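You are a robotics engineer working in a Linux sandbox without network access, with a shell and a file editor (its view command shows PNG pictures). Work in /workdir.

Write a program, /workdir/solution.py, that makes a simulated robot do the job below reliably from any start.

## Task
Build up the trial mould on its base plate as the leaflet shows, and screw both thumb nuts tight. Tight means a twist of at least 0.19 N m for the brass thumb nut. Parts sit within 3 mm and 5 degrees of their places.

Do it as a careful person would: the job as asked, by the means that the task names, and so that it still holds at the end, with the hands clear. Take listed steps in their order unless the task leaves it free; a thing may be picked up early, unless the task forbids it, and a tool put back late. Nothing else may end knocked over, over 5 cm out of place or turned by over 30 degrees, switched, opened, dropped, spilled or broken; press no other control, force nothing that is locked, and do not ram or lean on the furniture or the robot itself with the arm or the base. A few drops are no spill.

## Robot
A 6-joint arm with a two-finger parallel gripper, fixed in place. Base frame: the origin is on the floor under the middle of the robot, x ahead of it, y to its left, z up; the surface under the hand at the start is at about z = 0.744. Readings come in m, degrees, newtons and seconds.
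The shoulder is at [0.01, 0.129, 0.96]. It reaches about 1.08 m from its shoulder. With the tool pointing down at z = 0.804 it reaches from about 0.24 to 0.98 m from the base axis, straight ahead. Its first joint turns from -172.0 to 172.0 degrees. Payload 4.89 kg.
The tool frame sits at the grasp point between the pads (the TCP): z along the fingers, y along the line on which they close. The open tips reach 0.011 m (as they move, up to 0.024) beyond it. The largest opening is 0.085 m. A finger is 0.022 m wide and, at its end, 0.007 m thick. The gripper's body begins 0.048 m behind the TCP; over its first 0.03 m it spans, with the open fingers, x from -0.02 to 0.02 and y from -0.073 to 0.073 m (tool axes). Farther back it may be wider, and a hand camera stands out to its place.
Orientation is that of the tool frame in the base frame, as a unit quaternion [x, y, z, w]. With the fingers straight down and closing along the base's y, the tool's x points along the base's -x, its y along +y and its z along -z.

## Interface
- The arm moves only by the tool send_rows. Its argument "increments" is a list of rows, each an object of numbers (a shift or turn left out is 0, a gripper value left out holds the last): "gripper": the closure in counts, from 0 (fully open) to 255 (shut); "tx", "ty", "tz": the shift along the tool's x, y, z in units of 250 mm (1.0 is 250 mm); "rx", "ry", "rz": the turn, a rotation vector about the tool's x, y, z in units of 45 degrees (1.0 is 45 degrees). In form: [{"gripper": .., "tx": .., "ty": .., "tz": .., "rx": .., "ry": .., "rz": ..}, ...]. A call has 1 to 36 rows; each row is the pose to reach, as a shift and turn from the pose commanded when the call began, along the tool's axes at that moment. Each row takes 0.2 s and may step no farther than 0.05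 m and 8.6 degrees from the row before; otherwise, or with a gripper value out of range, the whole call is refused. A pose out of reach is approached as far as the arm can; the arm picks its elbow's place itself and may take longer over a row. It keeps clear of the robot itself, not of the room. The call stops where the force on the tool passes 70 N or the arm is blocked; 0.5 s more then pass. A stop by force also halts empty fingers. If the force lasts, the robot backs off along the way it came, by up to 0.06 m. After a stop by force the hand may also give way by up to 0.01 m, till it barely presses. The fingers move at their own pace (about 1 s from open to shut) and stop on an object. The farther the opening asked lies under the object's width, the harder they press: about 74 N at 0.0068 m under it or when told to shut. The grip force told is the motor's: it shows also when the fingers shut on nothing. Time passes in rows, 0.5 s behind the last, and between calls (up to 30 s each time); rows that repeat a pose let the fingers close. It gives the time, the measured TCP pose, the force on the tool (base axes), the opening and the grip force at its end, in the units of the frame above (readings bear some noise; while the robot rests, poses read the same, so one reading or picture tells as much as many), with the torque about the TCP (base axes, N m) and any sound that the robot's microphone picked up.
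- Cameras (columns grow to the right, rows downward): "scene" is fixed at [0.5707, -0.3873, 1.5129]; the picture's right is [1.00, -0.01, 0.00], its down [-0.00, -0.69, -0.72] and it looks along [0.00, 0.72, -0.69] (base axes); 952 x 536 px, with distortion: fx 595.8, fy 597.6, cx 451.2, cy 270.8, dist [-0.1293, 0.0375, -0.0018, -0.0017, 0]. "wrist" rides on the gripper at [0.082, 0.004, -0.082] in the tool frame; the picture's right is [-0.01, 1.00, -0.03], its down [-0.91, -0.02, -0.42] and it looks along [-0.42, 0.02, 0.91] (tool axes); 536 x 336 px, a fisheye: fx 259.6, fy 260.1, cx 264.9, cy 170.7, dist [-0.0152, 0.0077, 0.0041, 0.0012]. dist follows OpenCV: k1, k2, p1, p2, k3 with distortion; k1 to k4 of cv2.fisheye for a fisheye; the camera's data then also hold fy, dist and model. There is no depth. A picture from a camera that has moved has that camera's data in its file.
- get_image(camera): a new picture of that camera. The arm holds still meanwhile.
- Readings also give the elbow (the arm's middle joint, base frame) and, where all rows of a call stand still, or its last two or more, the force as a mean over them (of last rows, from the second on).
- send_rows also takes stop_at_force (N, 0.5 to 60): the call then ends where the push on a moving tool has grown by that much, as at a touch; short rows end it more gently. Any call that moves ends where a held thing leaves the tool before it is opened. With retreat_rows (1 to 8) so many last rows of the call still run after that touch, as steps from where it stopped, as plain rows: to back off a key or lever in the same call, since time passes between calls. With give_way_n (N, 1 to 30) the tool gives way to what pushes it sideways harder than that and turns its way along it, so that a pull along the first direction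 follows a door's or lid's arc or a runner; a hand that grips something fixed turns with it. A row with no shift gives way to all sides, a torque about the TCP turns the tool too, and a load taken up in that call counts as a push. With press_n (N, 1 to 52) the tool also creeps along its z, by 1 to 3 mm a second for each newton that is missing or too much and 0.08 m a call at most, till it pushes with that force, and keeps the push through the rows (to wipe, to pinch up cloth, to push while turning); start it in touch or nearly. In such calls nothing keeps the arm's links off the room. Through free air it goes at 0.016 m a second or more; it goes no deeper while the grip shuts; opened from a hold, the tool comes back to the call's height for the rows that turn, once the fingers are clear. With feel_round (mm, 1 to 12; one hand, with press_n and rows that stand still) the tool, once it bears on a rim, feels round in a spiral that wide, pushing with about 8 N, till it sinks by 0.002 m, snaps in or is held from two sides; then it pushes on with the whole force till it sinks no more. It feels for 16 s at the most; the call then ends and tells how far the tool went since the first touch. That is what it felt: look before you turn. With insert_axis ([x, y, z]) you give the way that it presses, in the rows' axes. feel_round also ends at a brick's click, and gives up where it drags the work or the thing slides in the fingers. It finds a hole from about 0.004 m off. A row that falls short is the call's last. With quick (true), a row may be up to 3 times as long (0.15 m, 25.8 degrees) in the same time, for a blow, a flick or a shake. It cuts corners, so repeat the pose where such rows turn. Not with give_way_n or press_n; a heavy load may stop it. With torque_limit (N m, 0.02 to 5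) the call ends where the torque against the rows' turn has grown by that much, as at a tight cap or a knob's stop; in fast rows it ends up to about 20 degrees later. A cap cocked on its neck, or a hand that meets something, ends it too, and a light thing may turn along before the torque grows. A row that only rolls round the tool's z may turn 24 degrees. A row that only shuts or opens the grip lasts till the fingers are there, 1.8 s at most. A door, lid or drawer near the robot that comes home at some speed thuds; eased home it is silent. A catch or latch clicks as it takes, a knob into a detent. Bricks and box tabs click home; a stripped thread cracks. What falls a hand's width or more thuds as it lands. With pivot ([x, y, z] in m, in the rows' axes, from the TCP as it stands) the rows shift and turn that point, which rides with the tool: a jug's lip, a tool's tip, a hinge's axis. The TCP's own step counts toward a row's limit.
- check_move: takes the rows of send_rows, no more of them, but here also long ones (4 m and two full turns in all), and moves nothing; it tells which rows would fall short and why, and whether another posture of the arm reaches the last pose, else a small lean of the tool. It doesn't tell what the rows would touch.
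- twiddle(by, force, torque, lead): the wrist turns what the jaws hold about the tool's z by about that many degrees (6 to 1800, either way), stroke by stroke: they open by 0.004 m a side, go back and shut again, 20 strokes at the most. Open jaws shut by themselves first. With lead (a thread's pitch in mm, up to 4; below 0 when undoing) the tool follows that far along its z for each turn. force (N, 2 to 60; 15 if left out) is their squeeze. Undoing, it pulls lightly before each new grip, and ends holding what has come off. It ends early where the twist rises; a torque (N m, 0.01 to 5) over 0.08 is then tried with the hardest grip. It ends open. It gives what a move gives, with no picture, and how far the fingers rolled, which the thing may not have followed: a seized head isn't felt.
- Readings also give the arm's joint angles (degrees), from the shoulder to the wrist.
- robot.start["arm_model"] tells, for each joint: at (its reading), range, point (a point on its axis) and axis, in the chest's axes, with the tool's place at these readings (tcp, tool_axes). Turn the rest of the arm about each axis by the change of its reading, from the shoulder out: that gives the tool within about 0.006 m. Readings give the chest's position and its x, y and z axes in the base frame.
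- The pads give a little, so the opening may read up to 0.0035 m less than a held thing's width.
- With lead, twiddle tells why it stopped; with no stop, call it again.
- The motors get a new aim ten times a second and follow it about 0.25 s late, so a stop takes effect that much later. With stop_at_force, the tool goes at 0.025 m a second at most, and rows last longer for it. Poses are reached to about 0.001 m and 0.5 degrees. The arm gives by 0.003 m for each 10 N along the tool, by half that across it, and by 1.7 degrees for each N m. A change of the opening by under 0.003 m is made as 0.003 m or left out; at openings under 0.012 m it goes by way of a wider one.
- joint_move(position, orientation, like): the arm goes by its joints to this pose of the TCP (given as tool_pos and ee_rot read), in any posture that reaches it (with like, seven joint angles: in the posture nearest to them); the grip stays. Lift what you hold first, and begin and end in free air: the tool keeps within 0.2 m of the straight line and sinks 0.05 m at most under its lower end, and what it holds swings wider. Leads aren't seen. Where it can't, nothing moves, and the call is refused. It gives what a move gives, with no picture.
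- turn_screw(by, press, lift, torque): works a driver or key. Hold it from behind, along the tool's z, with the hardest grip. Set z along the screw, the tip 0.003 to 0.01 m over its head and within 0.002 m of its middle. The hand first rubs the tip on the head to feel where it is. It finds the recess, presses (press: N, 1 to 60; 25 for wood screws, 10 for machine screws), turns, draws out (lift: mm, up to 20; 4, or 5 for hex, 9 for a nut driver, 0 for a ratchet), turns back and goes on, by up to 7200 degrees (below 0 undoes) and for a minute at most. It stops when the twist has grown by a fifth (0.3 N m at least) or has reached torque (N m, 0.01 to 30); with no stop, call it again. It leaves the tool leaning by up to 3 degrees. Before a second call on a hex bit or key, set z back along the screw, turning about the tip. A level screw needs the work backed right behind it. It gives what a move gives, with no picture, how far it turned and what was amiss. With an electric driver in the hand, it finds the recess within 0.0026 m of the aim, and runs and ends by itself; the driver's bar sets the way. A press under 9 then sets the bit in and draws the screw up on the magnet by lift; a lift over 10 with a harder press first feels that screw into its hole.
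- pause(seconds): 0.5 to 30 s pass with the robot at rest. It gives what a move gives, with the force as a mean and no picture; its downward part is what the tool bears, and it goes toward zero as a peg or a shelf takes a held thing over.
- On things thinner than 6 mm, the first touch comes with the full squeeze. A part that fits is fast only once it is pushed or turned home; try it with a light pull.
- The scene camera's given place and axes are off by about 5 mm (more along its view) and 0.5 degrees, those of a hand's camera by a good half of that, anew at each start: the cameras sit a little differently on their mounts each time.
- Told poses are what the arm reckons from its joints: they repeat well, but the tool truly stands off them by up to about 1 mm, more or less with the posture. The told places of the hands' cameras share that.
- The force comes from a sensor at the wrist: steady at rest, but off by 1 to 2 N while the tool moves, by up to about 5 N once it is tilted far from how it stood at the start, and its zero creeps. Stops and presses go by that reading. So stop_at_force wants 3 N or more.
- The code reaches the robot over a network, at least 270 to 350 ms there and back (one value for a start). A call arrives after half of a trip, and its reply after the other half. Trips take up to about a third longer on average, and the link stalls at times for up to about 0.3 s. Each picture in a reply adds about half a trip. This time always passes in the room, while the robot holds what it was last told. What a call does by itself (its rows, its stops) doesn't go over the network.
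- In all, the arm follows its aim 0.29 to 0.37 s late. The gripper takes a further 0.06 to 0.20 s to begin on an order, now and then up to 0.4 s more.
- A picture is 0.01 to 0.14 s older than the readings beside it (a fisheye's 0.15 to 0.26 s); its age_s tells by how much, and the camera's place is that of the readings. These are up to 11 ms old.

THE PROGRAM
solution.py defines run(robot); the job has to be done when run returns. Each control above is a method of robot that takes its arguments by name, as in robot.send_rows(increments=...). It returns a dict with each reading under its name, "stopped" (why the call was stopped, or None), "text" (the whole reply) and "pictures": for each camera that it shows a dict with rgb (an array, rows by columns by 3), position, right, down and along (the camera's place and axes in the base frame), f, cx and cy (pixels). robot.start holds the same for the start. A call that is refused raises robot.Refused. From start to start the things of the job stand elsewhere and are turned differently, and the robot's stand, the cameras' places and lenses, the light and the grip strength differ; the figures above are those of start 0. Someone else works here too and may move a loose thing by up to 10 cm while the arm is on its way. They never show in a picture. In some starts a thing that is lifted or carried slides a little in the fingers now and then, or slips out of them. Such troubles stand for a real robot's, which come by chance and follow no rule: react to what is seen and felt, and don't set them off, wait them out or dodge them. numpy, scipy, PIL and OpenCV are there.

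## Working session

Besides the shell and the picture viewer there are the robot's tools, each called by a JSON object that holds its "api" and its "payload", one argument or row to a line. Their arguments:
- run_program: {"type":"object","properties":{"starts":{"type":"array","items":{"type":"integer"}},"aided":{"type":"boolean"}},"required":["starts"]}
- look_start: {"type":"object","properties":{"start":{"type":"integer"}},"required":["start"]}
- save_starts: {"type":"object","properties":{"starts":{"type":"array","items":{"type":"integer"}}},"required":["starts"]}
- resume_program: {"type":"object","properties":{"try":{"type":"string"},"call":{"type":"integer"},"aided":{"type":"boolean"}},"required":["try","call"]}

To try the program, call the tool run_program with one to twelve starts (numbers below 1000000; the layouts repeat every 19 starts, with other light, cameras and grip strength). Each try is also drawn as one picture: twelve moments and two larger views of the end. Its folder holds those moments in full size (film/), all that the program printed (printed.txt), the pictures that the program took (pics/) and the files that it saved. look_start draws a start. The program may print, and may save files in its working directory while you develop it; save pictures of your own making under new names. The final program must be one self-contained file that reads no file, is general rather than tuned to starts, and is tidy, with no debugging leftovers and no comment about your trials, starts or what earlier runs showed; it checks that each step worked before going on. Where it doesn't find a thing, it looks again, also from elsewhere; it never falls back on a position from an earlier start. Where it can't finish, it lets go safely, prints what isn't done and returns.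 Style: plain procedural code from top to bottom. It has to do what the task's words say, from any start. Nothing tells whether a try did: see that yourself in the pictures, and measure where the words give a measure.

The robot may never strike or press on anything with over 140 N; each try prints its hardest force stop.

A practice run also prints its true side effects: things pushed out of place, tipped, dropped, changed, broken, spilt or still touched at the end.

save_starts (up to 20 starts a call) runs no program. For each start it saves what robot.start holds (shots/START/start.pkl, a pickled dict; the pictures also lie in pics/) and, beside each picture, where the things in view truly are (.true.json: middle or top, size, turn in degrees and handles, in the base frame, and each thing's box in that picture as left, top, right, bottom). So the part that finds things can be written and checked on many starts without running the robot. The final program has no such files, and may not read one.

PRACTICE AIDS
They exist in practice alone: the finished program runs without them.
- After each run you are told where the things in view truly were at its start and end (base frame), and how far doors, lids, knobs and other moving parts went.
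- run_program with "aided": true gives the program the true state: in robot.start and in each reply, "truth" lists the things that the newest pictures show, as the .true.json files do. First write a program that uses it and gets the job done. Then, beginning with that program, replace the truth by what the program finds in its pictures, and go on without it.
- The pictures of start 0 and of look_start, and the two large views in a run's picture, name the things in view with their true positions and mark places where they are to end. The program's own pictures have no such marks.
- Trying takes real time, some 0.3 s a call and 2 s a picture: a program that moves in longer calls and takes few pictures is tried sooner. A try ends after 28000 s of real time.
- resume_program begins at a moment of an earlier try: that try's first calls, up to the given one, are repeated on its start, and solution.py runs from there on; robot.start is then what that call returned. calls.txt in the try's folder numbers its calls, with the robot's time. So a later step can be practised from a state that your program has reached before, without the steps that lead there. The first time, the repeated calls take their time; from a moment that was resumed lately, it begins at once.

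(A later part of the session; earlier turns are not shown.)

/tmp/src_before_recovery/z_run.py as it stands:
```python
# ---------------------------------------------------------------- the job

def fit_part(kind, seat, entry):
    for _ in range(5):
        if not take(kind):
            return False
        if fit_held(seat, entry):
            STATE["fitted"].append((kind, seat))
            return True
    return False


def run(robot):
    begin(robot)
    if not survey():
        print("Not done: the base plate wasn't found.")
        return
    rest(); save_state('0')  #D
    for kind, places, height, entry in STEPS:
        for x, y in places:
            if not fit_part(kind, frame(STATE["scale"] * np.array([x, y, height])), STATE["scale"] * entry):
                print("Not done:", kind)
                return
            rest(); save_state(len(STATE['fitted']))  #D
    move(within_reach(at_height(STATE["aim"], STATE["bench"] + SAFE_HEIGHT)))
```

```bash
cd /workdir; sed -n 1,520p solution.py
```

```text
"""Builds up the trial mould on its base plate and tightens both thumb nuts.

The program surveys the bench with its cameras, and then fits part after part in the leaflet's order. It looks at
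each part before it grips it, in the fingers, and in its seat. A part that was moved or has slipped out is looked
for, stood up if need be, and taken anew.

Lengths are in mm and angles in degrees. A pose is a 4 x 4 matrix in the robot's base frame. A part's
frame lies in the middle of its underside; the base plate's frame lies in the middle of its top.
"""
from itertools import product

import cv2
import numpy as np
from numpy.linalg import inv, norm
from scipy import ndimage
from scipy.spatial.transform import Rotation

# The kit at its nominal size; the size of the kit at hand is measured on its base plate.
POSTS = [(-52, 0), (52, 0)]
STUDS = [(-80, 16), (80, -16)]
DOWELS = [(-80, -16), (80, 16)]
PIN_SEATS = [(-23, 12), (23, 12), (-23, -12), (23, -12)]
BOLTS = [(-105, -30), (-105, 30), (105, -30), (105, 30)]
RACK_SEATS = [(-86.5, 0), (-52.5, 0), (-18.5, 0), (15.5, 0)]
RACK_SPARES = [(53.3, 0), (87.1, 0)]
BASE_HEIGHT, POST_TOP, STUD_TOP, PIN_TOP, RACK_FLOOR = 15.0, 65.5, 97.0, 90.0, 11.0

# boxes: x, y, half x, half y, low, high; cones: x, y, lower radius, upper radius, low, high;
# holes: x, y, z, radius; pockets: x, y, z, half x, half y; flank: how much of a lying part's radius is lost in shade
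SHAPES = {
    "base": {"boxes": [(0, 0, 114.2, 41.3, -BASE_HEIGHT, 0)],
             "cones": [(x, y, 3.85, 3.85, 0, POST_TOP) for x, y in POSTS]
             + [(x, y, 3.85, 3.85, 0, STUD_TOP) for x, y in STUDS]
             + [(x, y, 3.8, 2.7, 0, 12) for x, y in DOWELS]
             + [(x, y, 4.6, 4.6, 0, 3.5) for x, y in BOLTS]},
    "rack": {"boxes": [(0, 0, 114.8, 22, 0, 19.3)],
             "holes": [(x, y, 19.3, 6.9) for x, y in RACK_SEATS] + [(x, y, 19.3, 5.2) for x, y in RACK_SPARES]},
    "stop collar": {"cones": [(0, 0, 9.75, 9.75, 0, 10)], "holes": [(0, 0, z, 4.05) for z in (0, 10)]},
    "ejector plate": {"boxes": [(0, 0, 63, 25, 0, 12)],
                      "holes": [(x, y, z, 4.2) for x, y in POSTS for z in (0, 12)]
                      + [(x, y, 12, 6.9) for x, y in PIN_SEATS]},
    "ejector pin": {"cones": [(0, 0, 3.95, 3.95, 4.5, 69), (0, 0, 6.5, 6.5, 0, 4.5), (0, 0, 3.95, 2.9, 69, 73)],
                    "flank": 1.0},
    "retainer plate": {"boxes": [(0, 0, 63, 25, 0, 10)],
                       "holes": [(x, y, z, 4.2) for x, y in POSTS + PIN_SEATS for z in (0, 10)]},
    "return spring": {"cones": [(0, 0, 8.8, 8.8, 0, 26)], "holes": [(0, 0, z, 4.45) for z in (0, 26)],
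                      "flank": 0.6},
    "riser block": {"boxes": [(0, 0, 11.9, 28.9, 0, 59)],
                    "holes": [(0, y, z, 4.3) for y in (-16, 16) for z in (0, 59)]},
    "core plate": {"boxes": [(0, 0, 92, 29, 0, 20)], "pockets": [(x, 0, 20, 17.2, 22.3) for x in (-23, 23)],
                   "holes": [(x, y, 20, 4.3) for x, y in POSTS] + [(x, y, 20, 4.0) for x, y in STUDS]
                   + [(x, y, 20, 4.85) for x, y in DOWELS] + [(x, y, 0, 4.3) for x, y in POSTS + STUDS + PIN_SEATS]},
    "core insert": {"boxes": [(0, 0, 16.9, 22, 0, 20.7)],
                    "holes": [(0, y, z, 4.4) for y in (-12, 12) for z in (0, 20.7)]},
    "thumb nut": {"cones": [(0, 0, 12.4, 12.4, 7, 15.5), (0, 0, 7.3, 7.3, 0, 7)],
                  "holes": [(0, 0, z, 4.05) for z in (0, 15.5)]},
    "leader pin": {"cones": [(0, 0, 5.95, 5.95, 15, 40.5), (0, 0, 4.6, 4.9, 0, 12), (0, 0, 7.45, 7.45, 12, 15),
                             (0, 0, 5.95, 4.1, 40.5, 47.8)]},
}
COLOURS = {"base": "grey", "rack": "white", "stop collar": "warm", "ejector plate": "dark", "ejector pin": "white",
           "retainer plate": "red", "return spring": "blue", "riser block": "grey", "core plate": "white",
           "core insert": "warm", "thumb nut": "warm", "leader pin": "black"}
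EITHER_WAY_UP = ("stop collar", "retainer plate", "return spring", "riser block", "core insert")
# The leaflet's steps: the part, its places, the height of its seat, and the height at which it meets its guides.
STEPS = [("stop collar", POSTS, 0, POST_TOP),
         ("ejector plate", [(0, 0)], 10, POST_TOP),
         ("ejector pin", PIN_SEATS, 17, 22),
         ("retainer plate", [(0, 0)], 22, PIN_TOP),
         ("return spring", POSTS, 32, POST_TOP),
         ("riser block", [(-80, 0), (80, 0)], 0, STUD_TOP),
         ("core plate", [(0, 0)], 59, STUD_TOP),
         ("core insert", [(-23, 0), (23, 0)], 69, PIN_TOP),
         ("thumb nut", STUDS, 79, STUD_TOP),
         ("leader pin", DOWELS, 67, 79)]
# The height of the finger tips over the underside of a part that is held to be fitted.
GRIP_HEIGHTS = {"stop collar": 1.8, "ejector plate": 2.5, "ejector pin": 55, "retainer plate": 2.2, "return spring": 10,
                "riser block": 37, "core plate": 4, "core insert": 12, "thumb nut": 5, "leader pin": 24}
HAND = {"boxes": [(0, 0, 20, 40, -78, -50), (0, 0, 32, 40, -110, -78), (81.5, 0, 16.5, 15, -118, -85),
                  (-45, 0, 13, 20, -125, -88)]}

BENCH_ABOUT = 744.0
WORK_MIDDLE, WORK_HALF = (500.0, 100.0), 650.0  # a square round what the arm can reach
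KIT_HALF, SEARCH_HALF = 480.0, 620.0  # how far round the base plate parts are looked for, at first and when missing
CLUTTER_HEIGHT = 265.0  # taken for anything on the bench whose height hasn't been measured
LOW_CLUTTER = 120.0  # a measured thing counts as this tall at least
LEAFLET_SLOPE = 2.2  # the leaflet leans back on its stand, and is no steeper than this
SAFE_HEIGHT = 310.0  # of the TCP over the bench, above all that stands there
TRAVEL_HEIGHT = 66.0  # of the fingers and what they hold, above the loose parts
MAP_PITCH = 5.0  # of the map of the clutter
HULL_PITCH = 2.5  # of the grid in which a lost part is looked for
REACH_SPARE = 6.0  # the arm is never stretched farther than this short of straight
ROLL_LIMIT = 171.0  # of the last joint
OPEN = 85.0
REGRIP_COST = 40.0  # of a grasp after which the part has to be set down and taken anew
TURN_OVER_COST = 400.0  # of each quarter turn that then still parts it from standing upright
RETRY_COST = 150.0  # of a grasp that is like one that has failed
DOWN = np.diag([-1.0, 1.0, -1.0])
FISHEYE_HALF_ANGLE = 0.99  # radians
EDGE_CONTRAST = 7.0
FOUND = 0.42  # the least score of a find
SEEN = 0.35  # the share of a part's outline that a picture has to show
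STILL_THERE, IN_SEAT = 0.42, 0.32  # the same for a loose part and for a fitted one, seen from all round
SEATED = 2.5  # the most that a part may stand over its seat
ON_THREAD = 13.0  # the same for a nut that has been set on its stud
PATIENCE = 30  # tries in a row that fit no further part
SEARCHES = 4  # of the whole bench among these tries
THREAD_PITCH = 1.25
NUT_TWIST = 0.3  # N m, with a margin over the 0.19 that counts as tight

# What is known so far. Among it: "base", "bench" and "scale" as measured; "loose", the parts not yet fitted;
# "fitted", (kind, seat) pairs; "held", the part in the hand; "unsure", the spots that need another look;
# "aim" and "pose", the tool's pose as commanded and as measured.
STATE = {}


# ---------------------------------------------------------------- geometry

def rotvec(vector):
    return cv2.Rodrigues(np.asarray(vector, float))[0]


def rot(axis, degrees):
    return rotvec(np.eye(3)["xyz".index(axis)] * np.radians(degrees))


def turning(start, end):
    """The least rotation that takes one unit vector to another."""
    axis = np.cross(start, end)
    return rotvec(axis * np.arctan2(norm(axis), np.dot(start, end)) / (norm(axis) + 1e-12))


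def frame(position, axes=np.eye(3)):
    pose = np.eye(4)
    pose[:3, :3], pose[:3, 3] = axes, position
    return pose


def apply(pose, points):
    return np.asarray(points, float) @ pose[:3, :3].T + pose[:3, 3]


def yaw_of(pose):
    return np.degrees(np.arctan2(pose[1, 0], pose[0, 0]))


def wrap(degrees, period=360.0):
    return (degrees + period / 2) % period - period / 2


# ---------------------------------------------------------------- cameras

def make_view(picture, opening=None):
    """A picture with its camera's data; opening is that of the fingers, for the wrist camera."""
    u, _, vt = np.linalg.svd(np.column_stack([picture["right"], picture["down"], picture["along"]]))
    return {"rgb": np.ascontiguousarray(picture["rgb"], np.uint8),
            "told": frame(1000 * np.asarray(picture["position"], float), u @ vt),
            "f": np.array([picture["f"], picture.get("fy", picture["f"])]),
            "c": np.array([picture["cx"], picture["cy"]]),
            "dist": np.append(picture.get("dist", []), np.zeros(5)),
            "fisheye": picture.get("model") == "fisheye",
            "opening": opening}


def camera_pose(view):
    return view["told"] if view["opening"] is None else view["told"] @ STATE["camera_fix"]


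def tool_pose(view):
    return view["told"] @ inv(STATE["mount"])


def to_pixels(view, points):
    """Pixels of points that are given in the camera's frame."""
    k = view["dist"]
    if view["fisheye"]:
        r = np.hypot(points[..., 0], points[..., 1]) + 1e-9
        t = np.arctan2(r, points[..., 2])
        t2 = t * t
        bent = t * (1 + t2 * (k[0] + t2 * (k[1] + t2 * (k[2] + t2 * k[3]))))
        flat = points[..., :2] * (np.where(t < FISHEYE_HALF_ANGLE, bent, t + 2) / r)[..., None]
    else:
        depth = np.maximum(points[..., 2], 1.0)
        x, y = points[..., 0] / depth, points[..., 1] / depth
        r2 = np.minimum(x * x + y * y, 1.5)
        a = 1 + r2 * (k[0] + r2 * (k[1] + r2 * k[4]))
        flat = np.stack([x * a + 2 * k[2] * x * y + k[3] * (r2 + 2 * x * x),
                         y * a + 2 * k[3] * x * y + k[2] * (r2 + 2 * y * y)], -1)
    return flat * view["f"] + view["c"]


def project(view, points):
    return to_pixels(view, apply(inv(camera_pose(view)), points))


def in_picture(view, pixels, margin=3):
    rows, cols = view["rgb"].shape[:2]
    return ((pixels[..., 0] > margin) & (pixels[..., 0] < cols - 1 - margin)
            & (pixels[..., 1] > margin) & (pixels[..., 1] < rows - 1 - margin))


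def sample(image, pixels):
    grid = np.clip(pixels, -10, 5000).astype(np.float32)
    if grid.ndim == 2:
        return cv2.remap(image, grid[None], None, cv2.INTER_LINEAR)[0]
    return cv2.remap(image, grid, None, cv2.INTER_LINEAR)


# ---------------------------------------------------------------- shapes and their outlines

def tip_reach(opening):
    """How far the finger tips stand beyond the TCP."""
    return float(np.interp(opening, [6, 18, 35, 52, 69, 85], [24.0, 23.9, 23.0, 20.4, 16.4, 10.8]))


def finger_shape(opening, grow):
    tip, half, boxes = tip_reach(opening), opening / 2, []
    for side in (-1, 1):
        for half_x, inner, outer, near, far in ((11, half, half + 8, tip - 40, tip),
                                                (8, half, half + 15, tip - 50, tip - 5),
                                                (20, half + 1, half + 35, -75, tip - 38),
                                                (14, 30, 53 + half / 2, -55, -34),
                                                (14, 30, 68, -95, -53)):
            boxes.append((0, side * (inner + outer) / 2, half_x + grow, (outer - inner) / 2 + grow, near, far + grow))
    return {"boxes": boxes}


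def hidden_by(shape, points, eye):
    """Which points the shape hides from the eye, all in the shape's frame."""
    way = eye - points
    way = np.where(np.abs(way) < 1e-6, 1e-6, way)
    least = 0.6 / norm(way, axis=-1)
    hidden = np.zeros(points.shape[:-1], bool)
    for x, y, half_x, half_y, low, high in shape.get("boxes", []):
        a = ([x - half_x, y - half_y, low] - points) / way
        b = ([x + half_x, y + half_y, high] - points) / way
        hidden |= np.maximum(a, b).min(-1) - np.maximum(np.minimum(a, b).max(-1), 0) > least
    flat = (way[..., :2] ** 2).sum(-1)
    for x, y, r_low, r_high, low, high in shape.get("cones", []):
        off = points[..., :2] - [x, y]
        mid = -(off * way[..., :2]).sum(-1) / flat
        half = np.sqrt(np.maximum(mid ** 2 - ((off ** 2).sum(-1) - (min(r_low, r_high) - 0.05) ** 2) / flat, 0))
        a, b = (low - points[..., 2]) / way[..., 2], (high - points[..., 2]) / way[..., 2]
        enter = np.maximum(np.maximum(mid - half, np.minimum(a, b)), 0)
        hidden |= np.minimum(mid + half, np.maximum(a, b)) - enter > least
    return hidden


def line_edge(a, b, weight):
    a, b = np.asarray(a, float), np.asarray(b, float)
    count = int(np.clip(norm(b - a) / 2.5, 2, 24))
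    along = (np.arange(count) + 1.0) / (count + 1)
    return a + along[:, None] * (b - a), np.tile((b - a) / norm(b - a), (count, 1)), np.full(count, float(weight))


def circle_edge(x, y, z, radius, weight):
    count = 16 if radius < 7.5 else 32
    angle = (np.arange(count) + 0.5) * 2 * np.pi / count
    c, s, zero = np.cos(angle), np.sin(angle), np.zeros(count)
    return np.column_stack([x + radius * c, y + radius * s, z + zero]), np.column_stack([-s, c, zero]), weight + zero


def box_edges(box, eye):
    """The edges of the faces in view. A face seen at a grazing angle blurs its edges, which then count little."""
    x, y, half_x, half_y, low, high = box
    centre, half = np.array([x, y, (low + high) / 2]), np.array([half_x, half_y, (high - low) / 2])
    edges = []
    for i, j, k in ((0, 1, 2), (1, 2, 0), (2, 0, 1)):
        for sj in (-1, 1):
            for sk in (-1, 1):
                middle, along = centre.copy(), np.eye(3)[i] * half[i]
                middle[[j, k]] += sj * half[j], sk * half[k]
                way = (eye - middle) / norm(eye - middle) ** 2
                spans = (2 * half[k] * sj * way[j], 2 * half[j] * sk * way[k])
                if max(spans) > 0:
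                    grazing = any(0 < span < 0.011 for span in spans)
                    edges.append(line_edge(middle - along, middle + along, 0.15 if grazing else 0.7))
    return edges


def cone_edges(cone, eye):
    x, y, r_low, r_high, low, high = cone
    edges = [circle_edge(x, y, high, r_high, 1.0), circle_edge(x, y, low, r_low, 0.5)]
    toward, distance = np.arctan2(eye[1] - y, eye[0] - x), np.hypot(eye[1] - y, eye[0] - x)
    ratio = (r_low + (r_high - r_low) * (eye[2] - low) / (high - low)) / max(distance, 1e-6)
    if abs(ratio) < 1:
        for angle in (toward - np.arccos(ratio), toward + np.arccos(ratio)):
            c, s = np.cos(angle), np.sin(angle)
            edges.append(line_edge([x + r_low * c, y + r_low * s, low], [x + r_high * c, y + r_high * s, high], 1.0))
    return edges


def outline(shape, eye):
    """Points, tangents and weights of the shape's edges that the eye sees, in the shape's frame."""
    edges = []
    for box in shape.get("boxes", []):
        edges += box_edges(box, eye)
    for cone in shape.get("cones", []):
        edges += cone_edges(cone, eye)
    for x, y, z, radius in shape.get("holes", []):
        edges.append(circle_edge(x, y, z, radius, 1.5))
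    for x, y, z, half_x, half_y in shape.get("pockets", []):
        corners = [(x + i * half_x, y + j * half_y, z) for i, j in ((1, 1), (-1, 1), (-1, -1), (1, -1), (1, 1))]
        edges += [line_edge(a, b, 0.5) for a, b in zip(corners, corners[1:])]
    points, tangents, weights = (np.concatenate(column) for column in zip(*edges))
    seen = ~hidden_by(shape, points, eye)
    return points[seen], tangents[seen], weights[seen]


def visible_outline(view, shape, pose, others=()):
    """The outline less what the fingers and the other (shape, pose) pairs hide; also its pixels and their normals."""
    eye = camera_pose(view)[:3, 3]
    if "flank" in shape:
        slimmer = shape["flank"] * (1 - pose[2, 2] ** 2)
        shape = dict(shape, cones=shape["cones"] - [0, 0, slimmer, slimmer, 0, 0])
    points, tangents, weights = outline(shape, apply(inv(pose), eye))
    world = apply(pose, points)
    pixels = project(view, world)
    step = project(view, apply(pose, points + 0.1 * tangents)) - pixels
    seen = in_picture(view, pixels) & (norm(step, axis=1) > 0.01) & (norm(step, axis=1) < 5)
    covers = list(others)
    if view["opening"] is not None:
        covers.append((finger_shape(view["opening"], 1.0), tool_pose(view)))
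    for cover, where in covers:
        seen &= ~hidden_by(cover, apply(inv(where), world), apply(inv(where), eye))
    normals = step[seen][:, ::-1] * [1, -1] / norm(step[seen], axis=1)[:, None]
    return points[seen], weights[seen], pixels[seen], normals


# ---------------------------------------------------------------- fitting shapes to pictures

def smooth_image(view):
    if "smooth" not in view:
        view["smooth"] = cv2.GaussianBlur(255 * (view["rgb"].astype(np.float32) / 255) ** 0.8, (0, 0), 0.6)
    return view["smooth"]


def nearest_edges(view, pixels, normals, reach):
    """For each pixel the offset along its normal to the likeliest edge, and that edge's strength from 0 to 1."""
    steps = np.arange(-reach - 1.0, reach + 1.01, 0.5)
    line = pixels[:, None] + steps[None, :, None] * normals[:, None]
    beside = 0.7 * (normals[:, ::-1] * [1, -1])[:, None]
    profile = sum(sample(smooth_image(view), line + k * beside) for k in (-1, 0, 1)) / 3
    slope = norm(profile[:, 2:] - profile[:, :-2], axis=2)
    before, middle, after, at = slope[:, :-2], slope[:, 1:-1], slope[:, 2:], steps[2:-2]
    strength = middle ** 2 / (middle ** 2 + EDGE_CONTRAST ** 2)
    merit = (middle >= before) & (middle > after)
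    merit = merit * strength * middle ** 0.5 * np.exp(-0.8 * (at / reach) ** 2)
    pick = np.arange(len(pixels)), merit.argmax(1)
    bend = np.minimum(before[pick] - 2 * middle[pick] + after[pick], -1e-6)
    offsets = at[pick[1]] + 0.5 * np.clip(0.5 * (before[pick] - after[pick]) / bend, -0.5, 0.5)
    return offsets, strength[pick] * (merit[pick] > 0)


def match_edges(view, shape, pose, reach, others=()):
    points, weights, pixels, normals = visible_outline(view, shape, pose, others)
    if len(points) < 4:
        return None
    offsets, strength = nearest_edges(view, pixels, normals, reach)
    return {"view": view, "points": points, "normals": normals, "found": pixels + offsets[:, None] * normals,
            "offsets": offsets, "weights": weights, "strength": strength}


def edge_errors(match, to_camera, scale=1.0):
    pixels = to_pixels(match["view"], apply(to_camera, match["points"] * scale))
    return np.clip(((pixels - match["found"]) * match["normals"]).sum(1), -30, 30)


def solve(errors, weights, values, spread, tolerance):
    """Robust Gauss-Newton steps. spread is how far each value may be expected from zero; 0 holds it there."""
    free = np.flatnonzero(spread)
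    now = errors(values)
    slopes = np.column_stack([(errors(values + 1e-4 * spread[i] * np.eye(len(values))[i]) - now) * 1e4 for i in free])
    slopes[np.abs(slopes).max(1) > 1e4] = 0
    change = np.zeros(len(free))
    for widen in (3, 2, 1.4, 1, 1):
        trust = weights / (1 + ((now + slopes @ change) / (widen * tolerance)) ** 2) ** 2
        normal = slopes.T @ (slopes * trust[:, None]) + np.eye(len(free))
        change = -np.linalg.solve(normal, slopes.T @ (trust * now) + values[free] / spread[free])
    values = values.copy()
    values[free] += change * spread[free]
    return values


def agreement(matches):
    """The share of the outline that lies on edges in the pictures."""
    if not matches:
        return 0.0
    hit = sum((m["weights"] * m["strength"] * np.exp(-0.5 * (m["offsets"] / 0.8) ** 2)).sum() for m in matches)
    return float(hit / (sum(m["weights"].sum() for m in matches) + 2))


def fit_pose(views, shape, guess, spread, reaches=(5, 3, 2, 2), others=(), axes=np.eye(3)):
    """Moves the shape onto its edges in the views. spread: shifts (mm) and turns (degrees) allowed along axes."""
    spread = np.concatenate([spread[:3], np.radians(spread[3:])])
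    values = np.zeros(6)

    def moved(v):
        return frame(guess[:3, 3] + axes @ v[:3], rotvec(axes @ v[3:]) @ guess[:3, :3])

    def matched(reach):
        return [m for m in (match_edges(view, shape, moved(values), reach, others) for view in views) if m]

    for reach in reaches:
        matches = matched(reach)
        if not matches:
            return guess, 0.0
        backs = [inv(camera_pose(m["view"])) for m in matches]
        values = solve(lambda v: np.concatenate([edge_errors(m, b @ moved(v)) for m, b in zip(matches, backs)]),
                       np.concatenate([m["weights"] * m["strength"] for m in matches]), values, spread, 0.4 * reach)
    return moved(values), agreement(matched(2))


# ---------------------------------------------------------------- finding things

def shape_of(kind, scale=None):
    scale = scale or STATE["scale"]
    return {name: scale * np.array(items, float) for name, items in SHAPES[kind].items()}


def is_round(kind):
    return "boxes" not in SHAPES[kind]


def height_of(kind):
    shape = shape_of(kind)
    return max(item[5] for name in ("boxes", "cones") for item in shape.get(name, []))


def rises(value, low, high):
    return np.clip((value - low) / (high - low), 0, 1)


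def bench_colour(view):
    """The commonest blue or green in the picture, which is that of the bench's top."""
    if "bench" not in view:
        rgb = cv2.blur(view["rgb"], (3, 3))[::3, ::3].reshape(-1, 3).astype(np.float32) + 4
        cool = rgb[(rgb[:, 1:].max(1) > 1.3 * rgb[:, 0]) & (rgb[:, 2] > 1.04 * rgb[:, 0]) & (rgb.max(1) > 60)]
        view["bench"] = np.median(cool if len(cool) > 50 else rgb, axis=0)
    return view["bench"]


def colour_map(view, colour):
    """How well each pixel has that colour, from 0 to 1."""
    if ("colour", colour) not in view:
        rgb, bench = cv2.GaussianBlur(view["rgb"].astype(np.float32), (0, 0), 0.7) + 4, bench_colour(view)
        r, g, b = rgb[..., 0], rgb[..., 1], rgb[..., 2]
        light = rgb.sum(2) / bench.sum()
        redder, bluer = np.log(r / g * bench[1] / bench[0]), np.log(b / g * bench[1] / bench[2])
        pale = rises(rgb.min(2) / rgb.max(2), 0.5, 0.65) * rises(redder, 0.1, 0.25)
        if colour == "bench":
            match = rises(np.hypot(0.6 * redder, bluer), 0.15, 0.08) * rises(light, 0.42, 0.55) * rises(light, 1.9, 1.6)
        elif colour == "grey":
            match = pale * rises(light, 0.4, 0.6)
        elif colour == "white":
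            match = pale * rises(light, 1.0, 1.3)
        elif colour == "dark":
            match = pale * rises(light, 1.5, 1.1)
        elif colour == "black":
            match = rises(rgb.max(2) / bench.max(), 0.65, 0.4)
        elif colour == "red":
            match = rises(r / np.maximum(g, b), 1.4, 1.9)
        elif colour == "warm":
            match = rises(np.minimum(r, 1.3 * g) / b, 1.05, 1.35) * rises(r / g, 0.75, 0.9) * rises(light, 0.4, 0.6)
        else:
            match = rises(bluer, 0.08, 0.2) * rises(b / r, 1.3, 1.6)
        view["colour", colour] = match.astype(np.float32)
    return view["colour", colour]


def plane_grid(centre, half, pitch, z):
    steps = np.arange(-round(half / pitch), round(half / pitch) + 1) * pitch
    x, y = np.meshgrid(centre[0] + steps, centre[1] + steps)
    return np.dstack([x, y, np.full_like(x, z)])


def clear_of_fingers(view):
    """1 where the picture shows the room, 0 where it shows the fingers or nothing."""
    if "clear" not in view:
        clear = np.zeros(view["rgb"].shape[:2], np.float32)
        clear[2:-2, 2:-2] = 1
        if view["opening"] is not None:
            clear *= 1 - silhouettes(view, [(finger_shape(view["opening"], 2.0), tool_pose(view))])
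        view["clear"] = clear
    return view["clear"]


def plane_evidence(views, grid, pitch, colour):
    """Edge directions (as doubled angles) and colour on a level plane, as means over the views."""
    directions, tint, total = np.zeros(grid.shape[:2] + (2,), np.float32), 0.0, 0.0
    for view in views:
        pixels = project(view, grid)
        way = camera_pose(view)[:3, 3] - grid
        sharpness = view["f"][0] * way[..., 2] / (way ** 2).sum(2)
        weight = cv2.erode(sample(clear_of_fingers(view), pixels), np.ones((3, 3)))
        weight = (weight * np.minimum(sharpness, 1.2) ** 2).astype(np.float32)
        flat = cv2.GaussianBlur(sample(smooth_image(view), pixels), (0, 0), 0.6)
        dx, dy = (cv2.Sobel(flat, cv2.CV_32F, *order, scale=0.125) for order in ((1, 0), (0, 1)))
        xx, yy, xy = (dx * dx).sum(2), (dy * dy).sum(2), (dx * dy).sum(2)
        level = 0.7 * (xx + yy) + 0.3 * cv2.dilate(xx + yy, np.ones((3, 3))) + (2.5 * pitch) ** 2
        directions += np.dstack([xx - yy, 2 * xy]) * (weight / level)[..., None]
        tint = tint + weight * sample(colour_map(view, colour), pixels)
        total = total + weight
    total = np.maximum(total, 0.05)
    return directions / total[..., None], tint / total


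def top_template(shape, yaw, pitch):
    """The edge directions of a shape's top face, as a picture that weighs outline and holes alike."""
    if "boxes" in shape:
        half_x, half_y = shape["boxes"][0][2:4]
        u, v = np.arange(-half_x + 1, half_x), np.arange(-half_y + 1, half_y)
        rim = np.concatenate([u + 1j * half_y, u - 1j * half_y, half_x + 1j * v, -half_x + 1j * v])
        groups = [(rim, np.where(np.arange(len(rim)) < 2 * len(u), 1j, 1))]
    else:
        ring = np.exp(2j * np.pi * np.arange(64) / 64)
        groups = [(shape["cones"][0][3] * ring, ring)]
    ring = np.exp(2j * np.pi * np.arange(24) / 24)
    spots = shape["holes"][shape["holes"][:, 2] > 0] if "holes" in shape else shape["cones"][-len(BOLTS):]
    groups.append((np.concatenate([s[0] + 1j * s[1] + s[3] * ring for s in spots]), np.tile(ring, len(spots))))
    turn = np.exp(1j * np.radians(yaw))
```

```bash
cd /workdir; cat src/d_motion.py src/j_pick.py
```

```text
# ---------------------------------------------------------------- the arm

def measure_arm(start):
    """Link lengths from the arm's model."""
    model = start["arm_model"]
    points, tcp = 1000 * np.array(model["point"]), 1000 * np.array(model["tcp"])
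    side, along = np.array(model["axis"][1]), np.array(model["axis"][6])
    return {"shoulder": points[0] + 1000 * np.array(start["chest position"]),
            "upper": norm(np.cross(points[3] - points[1], side)), "fore": norm(np.cross(points[4] - points[3], side)),
            "aside": (points[5] - points[0]) @ side, "wrist": norm(np.cross(points[6] - points[5], along)),
            "hand": (tcp - points[5]) @ along}


def arm_posture(pose):
    """Where the arm's joints stand for a tool pose; spare is the reach that is left, roll the last joint's angle."""
    arm = STATE["arm"]
    hand = pose[:3, 3] - arm["hand"] * pose[:3, 2]
    x, y, _ = hand - arm["shoulder"]
    heading = np.arctan2(y, x) - np.arcsin(min(1.0, arm["aside"] / np.hypot(x, y)))
    side = np.array([-np.sin(heading), np.cos(heading), 0])
    out = np.cross(pose[:3, 2], side)
    out /= norm(out)
    middle = hand - arm["wrist"] * out
    wrist = middle - arm["aside"] * side
    span = norm(wrist - arm["shoulder"])
    way = (wrist - arm["shoulder"]) / span
    ahead = min((span ** 2 + arm["upper"] ** 2 - arm["fore"] ** 2) / (2 * span), arm["upper"])
    return {"hand": hand, "middle": middle, "wrist": wrist, "side": side, "out": out, "heading": np.degrees(heading),
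            "elbow": arm["shoulder"] + ahead * way + np.sqrt(arm["upper"] ** 2 - ahead ** 2) * np.cross(way, side),
            "spare": arm["upper"] + arm["fore"] - span,
            "roll": np.degrees(np.arctan2(pose[:3, 1] @ out, pose[:3, 1] @ side))}


def reachable(pose, spare=REACH_SPARE):
    posture = arm_posture(pose)
    return posture["spare"] >= spare and abs(posture["roll"]) <= ROLL_LIMIT


def within_reach(pose):
    """The pose, drawn toward the robot as far as the arm needs it."""
    pose = pose.copy()
    for _ in range(20):
        missing = REACH_SPARE - arm_posture(pose)["spare"]
        if missing < 0.5:
            break
        way = (pose[:3, 3] - STATE["arm"]["shoulder"])[:2]
        pose[:2, 3] -= missing * way / norm(way)
    return pose


def heading_to(position):
    return arm_posture(frame([position[0], position[1], 0], DOWN))["heading"]


def pointing(yaw, pitch=0.0, lean=0.0):
    """Tool axes with the camera looking toward yaw. pitch turns its view downward; lean tips the closing line."""
    return rot("z", yaw) @ rot("x", lean) @ rot("y", pitch) @ DOWN


def angles_of(pose):
    """Yaw (counted on from the arm's heading, so that it never winds past the last joint's end), pitch and lean."""
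    yaw, lean, pitch = Rotation.from_matrix(pose[:3, :3] @ DOWN).as_euler("ZXY", degrees=True)
    posture = arm_posture(pose)
    expected = posture["heading"] - posture["roll"]
    return np.array([expected + wrap(yaw - expected), pitch, lean])


def shifted(pose, shift):
    return frame(pose[:3, 3] + shift, pose[:3, :3])


def at_height(pose, z):
    return shifted(pose, [0, 0, z - pose[2, 3]])


def poses_between(start, end, step=45.0):
    first, last = angles_of(start), angles_of(end)
    turn = abs(last[0] - first[0]) + norm(last[1:] - first[1:])
    count = int(max(1, np.ceil(norm(end[:3, 3] - start[:3, 3]) / step), np.ceil(turn / 8.0)))
    return [frame(start[:3, 3] + t * (end[:3, 3] - start[:3, 3]), pointing(*(first + t * (last - first))))
            for t in np.arange(1, count + 1) / count]


# ---------------------------------------------------------------- moving

def note(reply):
    """Keeps the readings of a reply, and counts a part as lost that has slipped out of the fingers."""
    STATE["reply"] = reply  #D
    STATE["pose"] = frame(1000 * np.array(reply["tool_pos"]), Rotation.from_quat(reply["ee_rot"]).as_matrix())
    STATE["opening"] = 1000 * reply["width"]
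    STATE["force"] = np.array(reply["ft_force"])  #D
    heard(reply)  #D
    held = STATE["held"]
    if held and ("left the tool" in str(reply.get("stopped")) or STATE["opening"] < held["opening"] - 4):
        log('DROPPED', held['kind'], (STATE["pose"] @ held["pose"])[:3, 3] - [0, 0, STATE['bench']], STATE['opening'])  #D
        lose(add_part(held["kind"], at_height(STATE["pose"] @ held["pose"], STATE["bench"])))
        STATE["held"] = None
    return reply


def counts_for(opening):
    openings = [0, 8.5, 11.3, 18.2, 25.3, 35.0, 55.2, 75.2, 85]
    return float(np.interp(opening, openings, [255, 229, 220, 200, 180, 150, 90, 30, 0]))


def nearest_on(way):
    """The pose on a way that lies nearest to the tool."""
    fine = [way[0]] + [pose for a, b in zip(way, way[1:]) for pose in poses_between(a, b, 0.25)]
    return min(fine, key=lambda pose: norm(pose[:3, 3] - STATE["pose"][:3, 3]))


def send(poses, opening=None, **options):
    """Goes through the poses, a row for each. True if nothing stopped the arm and no row fell short."""
    for first in range(0, len(poses), 36):
        batch, rows, before = poses[first:first + 36], [], STATE["aim"]
        for pose in batch:
            step = inv(before) @ pose
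            values = [*step[:3, 3] / 250, *Rotation.from_matrix(step[:3, :3]).as_rotvec(degrees=True) / 45]
            rows.append({name: float(value) for name, value in zip(("tx", "ty", "tz", "rx", "ry", "rz"), values)})
            if opening is not None:
                rows[-1]["gripper"] = counts_for(opening)
        reply = note(STATE["robot"].send_rows(increments=rows, **options))
        if reply["stopped"] or "out of reach" in reply["text"]:
            if 'as much as was asked' not in str(reply['stopped']): log('   STOP', reply['stopped'])  #D
            STATE["aim"] = nearest_on([before] + batch) if "row's line" in reply["text"] else STATE["pose"]
            return False
        STATE["aim"] = STATE["pose"] if "press_n" in options or "give_way_n" in options else batch[-1]
    return True


def move(pose, opening=None, step=45.0, **options):
    return send(poses_between(STATE["aim"], pose, step), opening, **options)


def turn_between(start, end):
    return Rotation.from_matrix(end[:3, :3] @ start[:3, :3].T).as_rotvec(degrees=True)


def mend_aim():
    """A free arm comes to rest within half a step of its aim; what lies beyond that is an error in our record of it."""
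    aim = STATE["aim"]
    shift, turn = STATE["pose"][:3, 3] - aim[:3, 3], turn_between(aim, STATE["pose"])
    shift, turn = shift - np.clip(shift, -0.55, 0.55), turn - np.clip(turn, -0.38, 0.38)
    if norm(shift[:2]) > 0.25 or norm(turn) > .1: log('   mend', shift, turn)  #D
    STATE["aim"] = frame(aim[:3, 3] + shift, rotvec(np.radians(turn)) @ aim[:3, :3])


def rest(seconds=0.5):
    note(STATE["robot"].pause(seconds=seconds))
    mend_aim()


def set_opening(opening):
    send([STATE["aim"]], opening)


def look():
    """A picture of the wrist camera with the arm at rest."""
    rest()
    view = make_view(STATE["robot"].get_image(camera="wrist")["pictures"]["wrist"], STATE["opening"])
    STATE["mounts"].append(inv(STATE["pose"]) @ view["told"])
    mounts = np.array(STATE["mounts"])
    STATE["mount"] = frame(mounts[:, :3, 3].mean(0), Rotation.from_matrix(mounts[:, :3, :3]).mean().as_matrix())
    return view


def look_from_scene():
    return make_view(STATE["robot"].get_image(camera="scene")["pictures"]["scene"])


def begin(robot):
    STATE.clear()
    STATE.update(robot=robot, arm=measure_arm(robot.start), chance=np.random.default_rng(0),
                 mounts=[], loose=[], fitted=[], unsure=[], held=None)
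    note(robot.start)
    STATE["aim"] = STATE["pose"]
    STATE["mount"] = inv(STATE["pose"]) @ make_view(robot.start["pictures"]["wrist"])["told"]


# ---------------------------------------------------------------- picking up and setting down

def rise_over(part, tool):
    """The shift that takes the finger tips well over the part's top."""
    return np.array([0, 0, points_of(part)[:, 2].max() - apply(tool, tip_corners(20))[:, 2].min() + 45])


def pick_up(part, grasp):
    """Takes the part and lifts it. False if the part wasn't there or the grip failed."""
    kind, rise, standing = part["kind"], rise_over(part, grasp["pose"]), stands(part)
    log('pick', kind, angles_of(grasp['pose']), 'cost %.0f' % grasp['cost'], 'standing' if standing else 'STRAY', grasp['line'], 'open %.0f' % grasp['opening'])  #D
    if not travel(within_reach(shifted(grasp["pose"], rise)), grasp["opening"]):
        part.setdefault("failed", []).append(grasp["pose"])
        return False
    planned_for, above = part["pose"], look()
    if not sight(part, [above]):
        return False
    goal = part["pose"] @ inv(planned_for) @ grasp["pose"]
    over = within_reach(shifted(goal, rise))
    arrived = send(poses_between(STATE["aim"], over, 5) + poses_between(over, goal, 5), stop_at_force=7)
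    if not arrived: log('  BLOCKED', (STATE['pose'] - goal)[:3, 3])  #D
    if not arrived and norm(STATE["pose"][:3, 3] - goal[:3, 3]) < 2:
        arrived = move(shifted(STATE["pose"], [0, 0, 1.5]))
    if arrived and sight(part, [above, look()], 0.7):
        set_opening(0)
        held = squared_up(kind, inv(STATE["pose"]) @ part["pose"], grasp["line"])
        log('  in tool', (inv(STATE["pose"]) @ part["pose"])[:3, 3], 'width %.1f of %.1f' % (STATE['opening'], grasp['width']), STATE['force'])  #D
        if grasp["width"] - 5 < STATE["opening"] < grasp["span"] + (2 if standing else 4):
            forget(part)
            STATE["held"] = {"kind": kind, "pose": held, "opening": STATE["opening"],
                             "sure": standing and STATE["opening"] < grasp["width"] + 2}
            if move(over, step=15, **({} if standing else {"stop_at_force": 25})) or not STATE["held"]:
                return True
            log('  STUCK')  #D
            STATE["loose"].append(part)
            STATE["held"] = None
        set_opening(grasp["opening"])
    part.setdefault("failed", []).append(goal)
    move(over, step=15)
    return False


def let_go(play=10):
    held, STATE["held"] = STATE["held"], None
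    set_opening(min(OPEN, held["opening"] + play))


def set_down():
    """Sets the held part on the bench, as upright as the hand can turn it, and lets it go."""
    held, (goal, resting) = STATE["held"], plan_set_down()
    log('set down', apply(inv(STATE['base']), resting[:3, 3]), angles_of(goal), 'up %.0f' % resting[2, 2])  #D
    arrived = carry(shifted(goal, [0, 0, 20]))
    if STATE["held"]:
        move(at_height(STATE["aim"], goal[2, 3] - 6), step=2, stop_at_force=4)
    if STATE["held"]:
        log('  down at', (STATE['pose'] - goal)[:3, 3])  #D
        let_go(12)
        part = add_part(held["kind"], rested(held["kind"], shifted(resting, (STATE["pose"] - goal)[:3, 3] * [1, 1, 0])))
        move(within_reach(shifted(STATE["aim"], rise_over(part, STATE["aim"]))), step=10)
        if not (arrived and held["sure"]):
            lose(part)


def plan_nudge(part):
    """The first and last tool pose of a push with the shut fingers that moves the part toward free room, or None."""
    points, middle, hand = points_of(part), spot_of(part), hand_balls(0)
    others, solids, choices = solids_of(known_things(but=part)), solids_of(known_things()), []
    for heading in range(0, 360, 20):
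        axes = rot("z", heading)
        room = [gaps_to(others, points + axes @ [step, 0, 2]) for step in (5, 15, 30, 45)]
        hindered = 3000 * np.mean(np.equal(room, 0)) - 2 * np.minimum(room[-1], 40).mean()
        spare_now, spare_then = (arm_posture(frame(middle + step * axes[:, 0], DOWN))["spare"] for step in (0, 45))
        hindered += (spare_now - spare_then) / 4
        local = (points - middle) @ axes
        for aside in (0, 8, -8, 20, -20):
            lane = local[np.abs(local[:, 1] - aside) < 7]
            for turn, pitch in product((0, 90, 180, 270), (0, 25, -25)) if len(lane) else ():
                rear = lane[lane[:, 0] < lane[:, 0].min() + 4]
                spot = middle + axes @ [rear[:, 0].min() - (12 if turn % 180 else 16), aside, rear[:, 2].min() + 1.5]
                start = grasp_pose(spot, pointing(heading + turn, pitch), 0, spot[2])
                cost = hindered + abs(aside) + abs(pitch) + RETRY_COST * failures_like(part, start)
                choices.append((cost, start, shifted(start, 45 * axes[:, 0])))
    for _, start, end in sorted(choices, key=lambda choice: choice[0]):
        if (reachable(start) and reachable(end) and from_map("edge", [end[:3, 3]])[0] > 60
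                and crowding(start, hand, solids) < 250
                and all(crowding(pose, hand, others) < 250 for pose in poses_between(start, end, 8)[:3])):
            return start, end
    return None


def nudge(part):
    """Pushes a part that can't be gripped a little way. False if there is no room for that either."""
    plan = plan_nudge(part)
    if plan:
        start, end = plan
        log('NUDGE', part['kind'], angles_of(start), STATE['base'][:3, :3].T @ (end - start)[:3, 3])  #D
        part.setdefault("failed", []).append(start)
        if travel(within_reach(shifted(start, rise_over(part, start))), 0) and move(start, step=5, stop_at_force=6):
            move(end, step=4, stop_at_force=12)
        move(within_reach(shifted(STATE["aim"], rise_over(part, STATE["aim"]))), step=10)
        lose(part)
    return plan is not None


def take_one(parts):
    """Picks up the part that is easiest to take. None if none can be taken, else whether it is ready to be fitted."""
    plans = [plan for plan in ((plan_grasp(part), part) for part in parts) if plan[0]]
    if not plans:
        return None
    grasp, part = min(plans, key=lambda plan: plan[0]["cost"])
    if not stands(part) and gap_between(part, known_things(but=part)) < 12:
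        STATE["unsure"].append(spot_of(part))
    if not pick_up(part, grasp):
        lose(part)
    return STATE["held"] is not None and not grasp["regrip"]
```

```bash
cd /workdir; cat src/k_fit.py src/z_run.py
```

```text
# ---------------------------------------------------------------- fitting a part

def settle(place):
    """Brings the held part to the place. The arm stops a little differently each time, so it tries till it is near."""
    held = STATE["held"]
    marks = [(x, y, 0) for x, y, _, _ in shape_of(held["kind"]).get("holes", [(0, 0, 0, 0)])]
    goal, detour = place @ inv(held["pose"]), []
    for attempt in range(8):
        if not send(detour + poses_between(STATE["aim"], goal) + [goal] * 2):
            break
        mend_aim()
        miss = apply(STATE["pose"] @ held["pose"], marks) - apply(place, marks)
        turn = turn_between(goal, STATE["pose"])
        log('   settle', miss.mean(0), turn, '%.2f' % norm(miss[:, :2], axis=1).max())  #D
        if norm(miss[:, :2], axis=1).max() < 0.42 + 0.04 * attempt:
            break
        goal = frame(place[:3, 3] - STATE["pose"][:3, :3] @ held["pose"][:3, 3], goal[:3, :3])
        askew = np.radians(abs(turn[2])) * norm(marks, axis=1).max() > 0.2
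        detour = [frame(goal[:3, 3] + [2.5, 2.5, 0], rot("z", 1.5 * askew) @ goal[:3, :3])]


def check_hold(view):
    """Measures how the part sits in the fingers, where it may have slid. False if the picture doesn't show it."""
    held, tool = STATE["held"], tool_pose(view)
    shape, axes = shape_of(held["kind"]), tool[:3, :3]
    pose, agreed = fit_pose([view], shape, tool @ held["pose"], [0.4, 0.3, 0.1, 0, 0.05, 0.1], (3, 2, 2), axes=axes)
    guesses = [shifted(tool @ held["pose"], [0, 0, -sunk]) for sunk in (3, 4.5, 6, 8, 10, 12)]
    slides = [fit_pose([view], shape, guess, [0.05, 0.3, 1, 0, 0.05, 0.1], (3, 2, 2), axes=axes) for guess in guesses]
    slid, agreed_slid = max(slides, key=lambda fit: fit[1])
    for p, a in ((pose, agreed), (slid, agreed_slid)): log('  held %.2f' % a, (inv(tool) @ p - held['pose'])[:3, 3], turn_between(held['pose'], inv(tool) @ p), 'w %.1f' % STATE['opening'])  #D
    if agreed_slid > agreed + 0.12 and pose[2, 3] - slid[2, 3] > 2:
        log('SLID')  #D
        pose, agreed = slid, agreed_slid
    keep(view, 'hover ' + held['kind'], [(shape, pose)])  #D
    seen = agreed > (0.75 * SEEN if COLOURS[held["kind"]] == "black" else SEEN)  # the fingers are black, too
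    held.update({"pose": inv(tool) @ pose} if seen else {"sure": False})
    return seen


def way_round(seat):
    """The seat, turned the way round that leaves the hand the most room."""
    held = STATE["held"]
    across = 90 if held["kind"] in ("ejector pin", "leader pin") else 0

    def cost(turned):
        pose = STATE["base"] @ turned @ inv(held["pose"])
        looks_outward = turned[:3, 0] @ seat[:3, 3] > 1
        return (1e4 * (not reachable(shifted(pose, [0, 0, 100])))
                + 3 * looks_outward + abs(arm_posture(pose)["roll"]) / 100
                + min(1e3, crowding(pose, hand_balls(held["opening"] + 8), solids_of(known_things()))))

    return min((seat @ frame([0, 0, 0], rot("z", turn)) for turn in (across, across - 180)), key=cost)


def line_up(seat, entry):
    """Holds the part just over its guides. False if it has slipped out or has to be taken anew."""
    held = STATE["held"]
    kind, over = held["kind"], at_height(way_round(seat), entry + 14)
    carry(STATE["base"] @ over @ inv(held["pose"]))
    view = look()
    if not (STATE["held"] and check_hold(view)):
        return False
    covers = [(shape_of(other), STATE["base"] @ place) for other, place in STATE["fitted"]]
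    covers.append((shape_of(kind), STATE["pose"] @ held["pose"]))
    base, agreed = fit_pose([view], shape_of("base"), STATE["base"], [0.2, 0.2, 0, 0, 0, 0], (2, 2), covers)
    log('  base %.2f' % agreed, (inv(STATE['base']) @ base)[:3, 3])  #D
    settle((base if agreed > 0.55 else STATE["base"]) @ at_height(over, entry + 5))
    return STATE["held"] is not None


def height_over(seat, held):
    return (inv(STATE["base"] @ seat) @ STATE["pose"] @ held["pose"])[2, 3]


def lower_onto(seat, near_enough, force):
    """Lowers the held part, feeling round where it catches. True once it bears on something near enough to its seat."""
    held = STATE["held"]
    for attempt in range(4):
        if attempt:
            send([STATE["aim"]] * 2, press_n=force, feel_round=3, insert_axis=(-STATE["aim"][2, :3]).tolist())
            log('  felt', (inv(STATE["base"] @ seat) @ STATE["pose"] @ held["pose"])[:3, 3], STATE['force'])  #D
        if STATE["held"]:
            move(shifted(STATE["aim"], [0, 0, -height_over(seat, held) - 8]), step=5, stop_at_force=force)
        log('  lowered', (inv(STATE["base"] @ seat) @ STATE["pose"] @ held["pose"])[:3, 3], STATE['force'])  #D
        if not STATE["held"] or height_over(seat, held) < near_enough:
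            break
    return STATE["held"] is not None and height_over(seat, held) < near_enough


def seen_over(view, kind, seat):
    """How high over its seat the picture shows the part; None if it doesn't show it there."""
    place = STATE["base"] @ seat
    fits = [fit_pose([view], shape_of(kind), shifted(place, [0, 0, z]), [0.1, 0.3, 3, 0, 0, 0], others=known_things())
            for z in (0, 4, 8)]
    pose, agreed = max(fits, key=lambda fit: fit[1])
    log('  seen over %.2f' % agreed, (inv(place) @ pose)[:3, 3])  #D
    keep(view, 'check ' + kind, [(shape_of(kind), pose)])  #D
    return pose[2, 3] - place[2, 3] if agreed > SEEN + 0.05 else None


def screw_down(seat):
    """Runs the nut under the hand down its stud. True once it sits on the core plate and has taken the twist."""
    place, width, tight = STATE["base"] @ seat, 2 * shape_of("thumb nut")["cones"][0][2], False
    for _ in range(9):
        set_opening(width + 12)
        height = seen_over(look(), "thumb nut", seat)
        if height is None or tight and height < SEATED:
            return height is not None
        spot = place[:3, 3] + [0, 0, max(height, 0) + GRIP_HEIGHTS["thumb nut"]]
        move(grasp_pose(spot, pointing(angles_of(STATE["pose"])[0]), width, spot[2]), step=5, stop_at_force=6)
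        reply = note(STATE["robot"].twiddle(by=1800, force=20, torque=NUT_TWIST, lead=THREAD_PITCH))
        STATE["aim"], tight = STATE["pose"], "torque asked" in str(reply["stopped"])
        log('  twiddled', reply['stopped'], (inv(place) @ STATE['pose'])[:3, 3], angles_of(STATE['pose']), STATE['opening'])  #D
    return False


def leave_seated(kind, seat):
    """Finishes a part that has been let go in its seat, and records it as fitted if it is then seen there."""
    done = kind != "thumb nut" or screw_down(seat)
    part = {"kind": kind, "pose": STATE["base"] @ seat}
    move(shifted(STATE["aim"], rise_over(part, STATE["aim"]) - [0, 0, 15]), step=15)
    height = seen_over(look(), kind, seat)
    if done and height is not None and height < 3.5:
        STATE["fitted"].append((kind, seat))
    else:
        lose(add_part(kind, part["pose"]))


def fit_held(seat, entry):
    """Puts the held part into its seat. It stays in the hand if it won't go in."""
    kind = STATE["held"]["kind"]
    for _ in range(2):
        if not (STATE["held"] and line_up(seat, entry)):
            return
        over = shifted(STATE["aim"], [0, 0, 15])
        if lower_onto(seat, *((ON_THREAD, 6) if kind == "thumb nut" else (SEATED, 10))):
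            let_go()
            leave_seated(kind, seat)
            return
        move(at_height(STATE["aim"], over[2, 3]), step=10)
    STATE["unsure"].append(apply(STATE["base"], seat[:3, 3]))


# ---------------------------------------------------------------- the job

def seat_under(part):
    """The empty seat in which a loose part has come to sit, or over which a nut sits on its stud; else None."""
    for kind, seat, _ in empty_seats():
        off = inv(STATE["base"] @ seat) @ part["pose"]
        if (kind == part["kind"] and off[2, 2] > 0.995 and norm(off[:2, 3]) < 3
                and -4 < off[2, 3] < (ON_THREAD if kind == "thumb nut" else SEATED)
                and (is_round(kind) or abs(wrap(yaw_of(off), 180)) < 5)):
            return seat
    return None


def neighbours_of(parts):
    """The loose parts that stand near those parts, the nearest first."""
    things = [(shape_of(part["kind"]), part["pose"]) for part in parts]
    spaces = [(gap_between(other, things), other) for other in loose_parts() if not is_among(other, parts)]
    return [other for space, other in sorted(spaces, key=lambda item: item[0]) if space < 50]


def make_room(parts):
    """For parts that can't be gripped: takes a neighbour away or else pushes one of them."""
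    if all(take_one([other]) is None for other in neighbours_of(parts)) and not any(nudge(part) for part in parts):
        lose(parts[0])


def adopt(part, seat):
    """Finishes a part that was found in its seat."""
    forget(part)
    if part["kind"] == "thumb nut":
        spot = spot_of(part)
        travel(frame(spot + [0, 0, 60], pointing(heading_to(spot))), 45)
        leave_seated(part["kind"], seat)
    else:
        STATE["fitted"].append((part["kind"], seat))


def advance():
    """Does the next thing that the job needs. False if that was to search the bench."""
    kind, seat, entry = empty_seats()[0]
    wanted = [part for part in loose_parts() if part["kind"] == kind]
    for part in wanted:
        if seat_under(part) is not None:
            log('ADOPT', kind)  #D
            adopt(part, seat_under(part))
            return True
    mould = known_things()[:1 + len(STATE["fitted"])]
    in_the_way = [part for part in loose_parts() if not stands(part) and gap_between(part, mould) < 12]
    if not (in_the_way or wanted):
        log('SEARCH', kind)  #D
        search_bench(kind)
        return False
    ready = take_one(in_the_way or wanted)
    if ready:
        fit_held(seat, entry)
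        if kind.endswith("pin") and all(other != kind for other, _, _ in empty_seats()):
            STATE["unsure"].append(apply(STATE["base"], [0, 0, seat[2, 3] + 20]))
    elif ready is None:
        log('NO GRASP', [part['kind'] for part in in_the_way or wanted])  #D
        make_room(in_the_way or wanted)
    return True


def clear_up():
    """Empties the hand, and looks at the places where something may have changed."""
    if STATE["held"]:
        set_down()
    while STATE["unsure"]:
        look_over(STATE["unsure"].pop())


def build_mould():
    """Works through the leaflet till all is fitted, or till many tries in a row have brought the job no farther."""
    most = tries = searches = 0
    while empty_seats() and tries < PATIENCE and searches < SEARCHES:
        tries += 1
        try:
            if not (STATE["held"] or advance()):
                searches += 1
            clear_up()
        except STATE["robot"].Refused as refusal:
            print("A move was refused:", refusal)
        if len(STATE["fitted"]) > most:
            most, tries, searches = len(STATE["fitted"]), 0, 0
        rest(); save_state()  #D


def withdraw():
    """Lowers what may still be held till it touches, lets it go there, and takes the hand clear."""
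    if STATE["held"]:
        move(at_height(STATE["aim"], STATE["bench"]), step=5, stop_at_force=4)
    if STATE["held"]:
        let_go()
    move(within_reach(at_height(STATE["aim"], max(STATE["aim"][2, 3], STATE["bench"] + SAFE_HEIGHT))))


def run(robot):
    begin(robot)
    if survey() or survey():
        rest(); save_state()  #D
        build_mould()
    else:
        print("The base plate wasn't found.")
    withdraw()
    if empty_seats():
        print("Not fitted:", ", ".join(kind for kind, _, _ in empty_seats()))
```

```bash
cd /workdir; cat runs/025_start208/pics/010_wrist.json; python3 - <<'E'
import glob,json,numpy as np
calls=[l.split() for l in open('runs/025_start208/calls.txt')]
gi=[c for c in calls if c[3]=='get_image']
fs=sorted(glob.glob('runs/025_start208/pics/*.json'),key=lambda f:(int(f.split('/')[-1].split('_')[0])))
print(len(gi),len(fs))
print([f.split('/')[-1] for f in fs[:8]],[c[0] for c in gi[:8]])
E
```

```text
{"position": [0.4462, 0.2898, 1.1537], "right": [-0.287, 0.9534, 0.093], "down": [0.9346, 0.2573, 0.246], "along": [0.2106, 0.1574, -0.9648], "f": 262.8, "cx": 272.9, "cy": 171.0, "fy": 263.4, "dist": [-0.053, 0.0119, 0.0, 0.0006], "model": "fisheye", "age_s": 0.169}185 187
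['000_wrist.json', '000_scene.json', '001_scene.json', '006_wrist.json', '010_wrist.json', '014_wrist.json', '018_wrist.json', '022_wrist.json'] ['1', '5', '8', '11', '14', '17', '20', '23']
```

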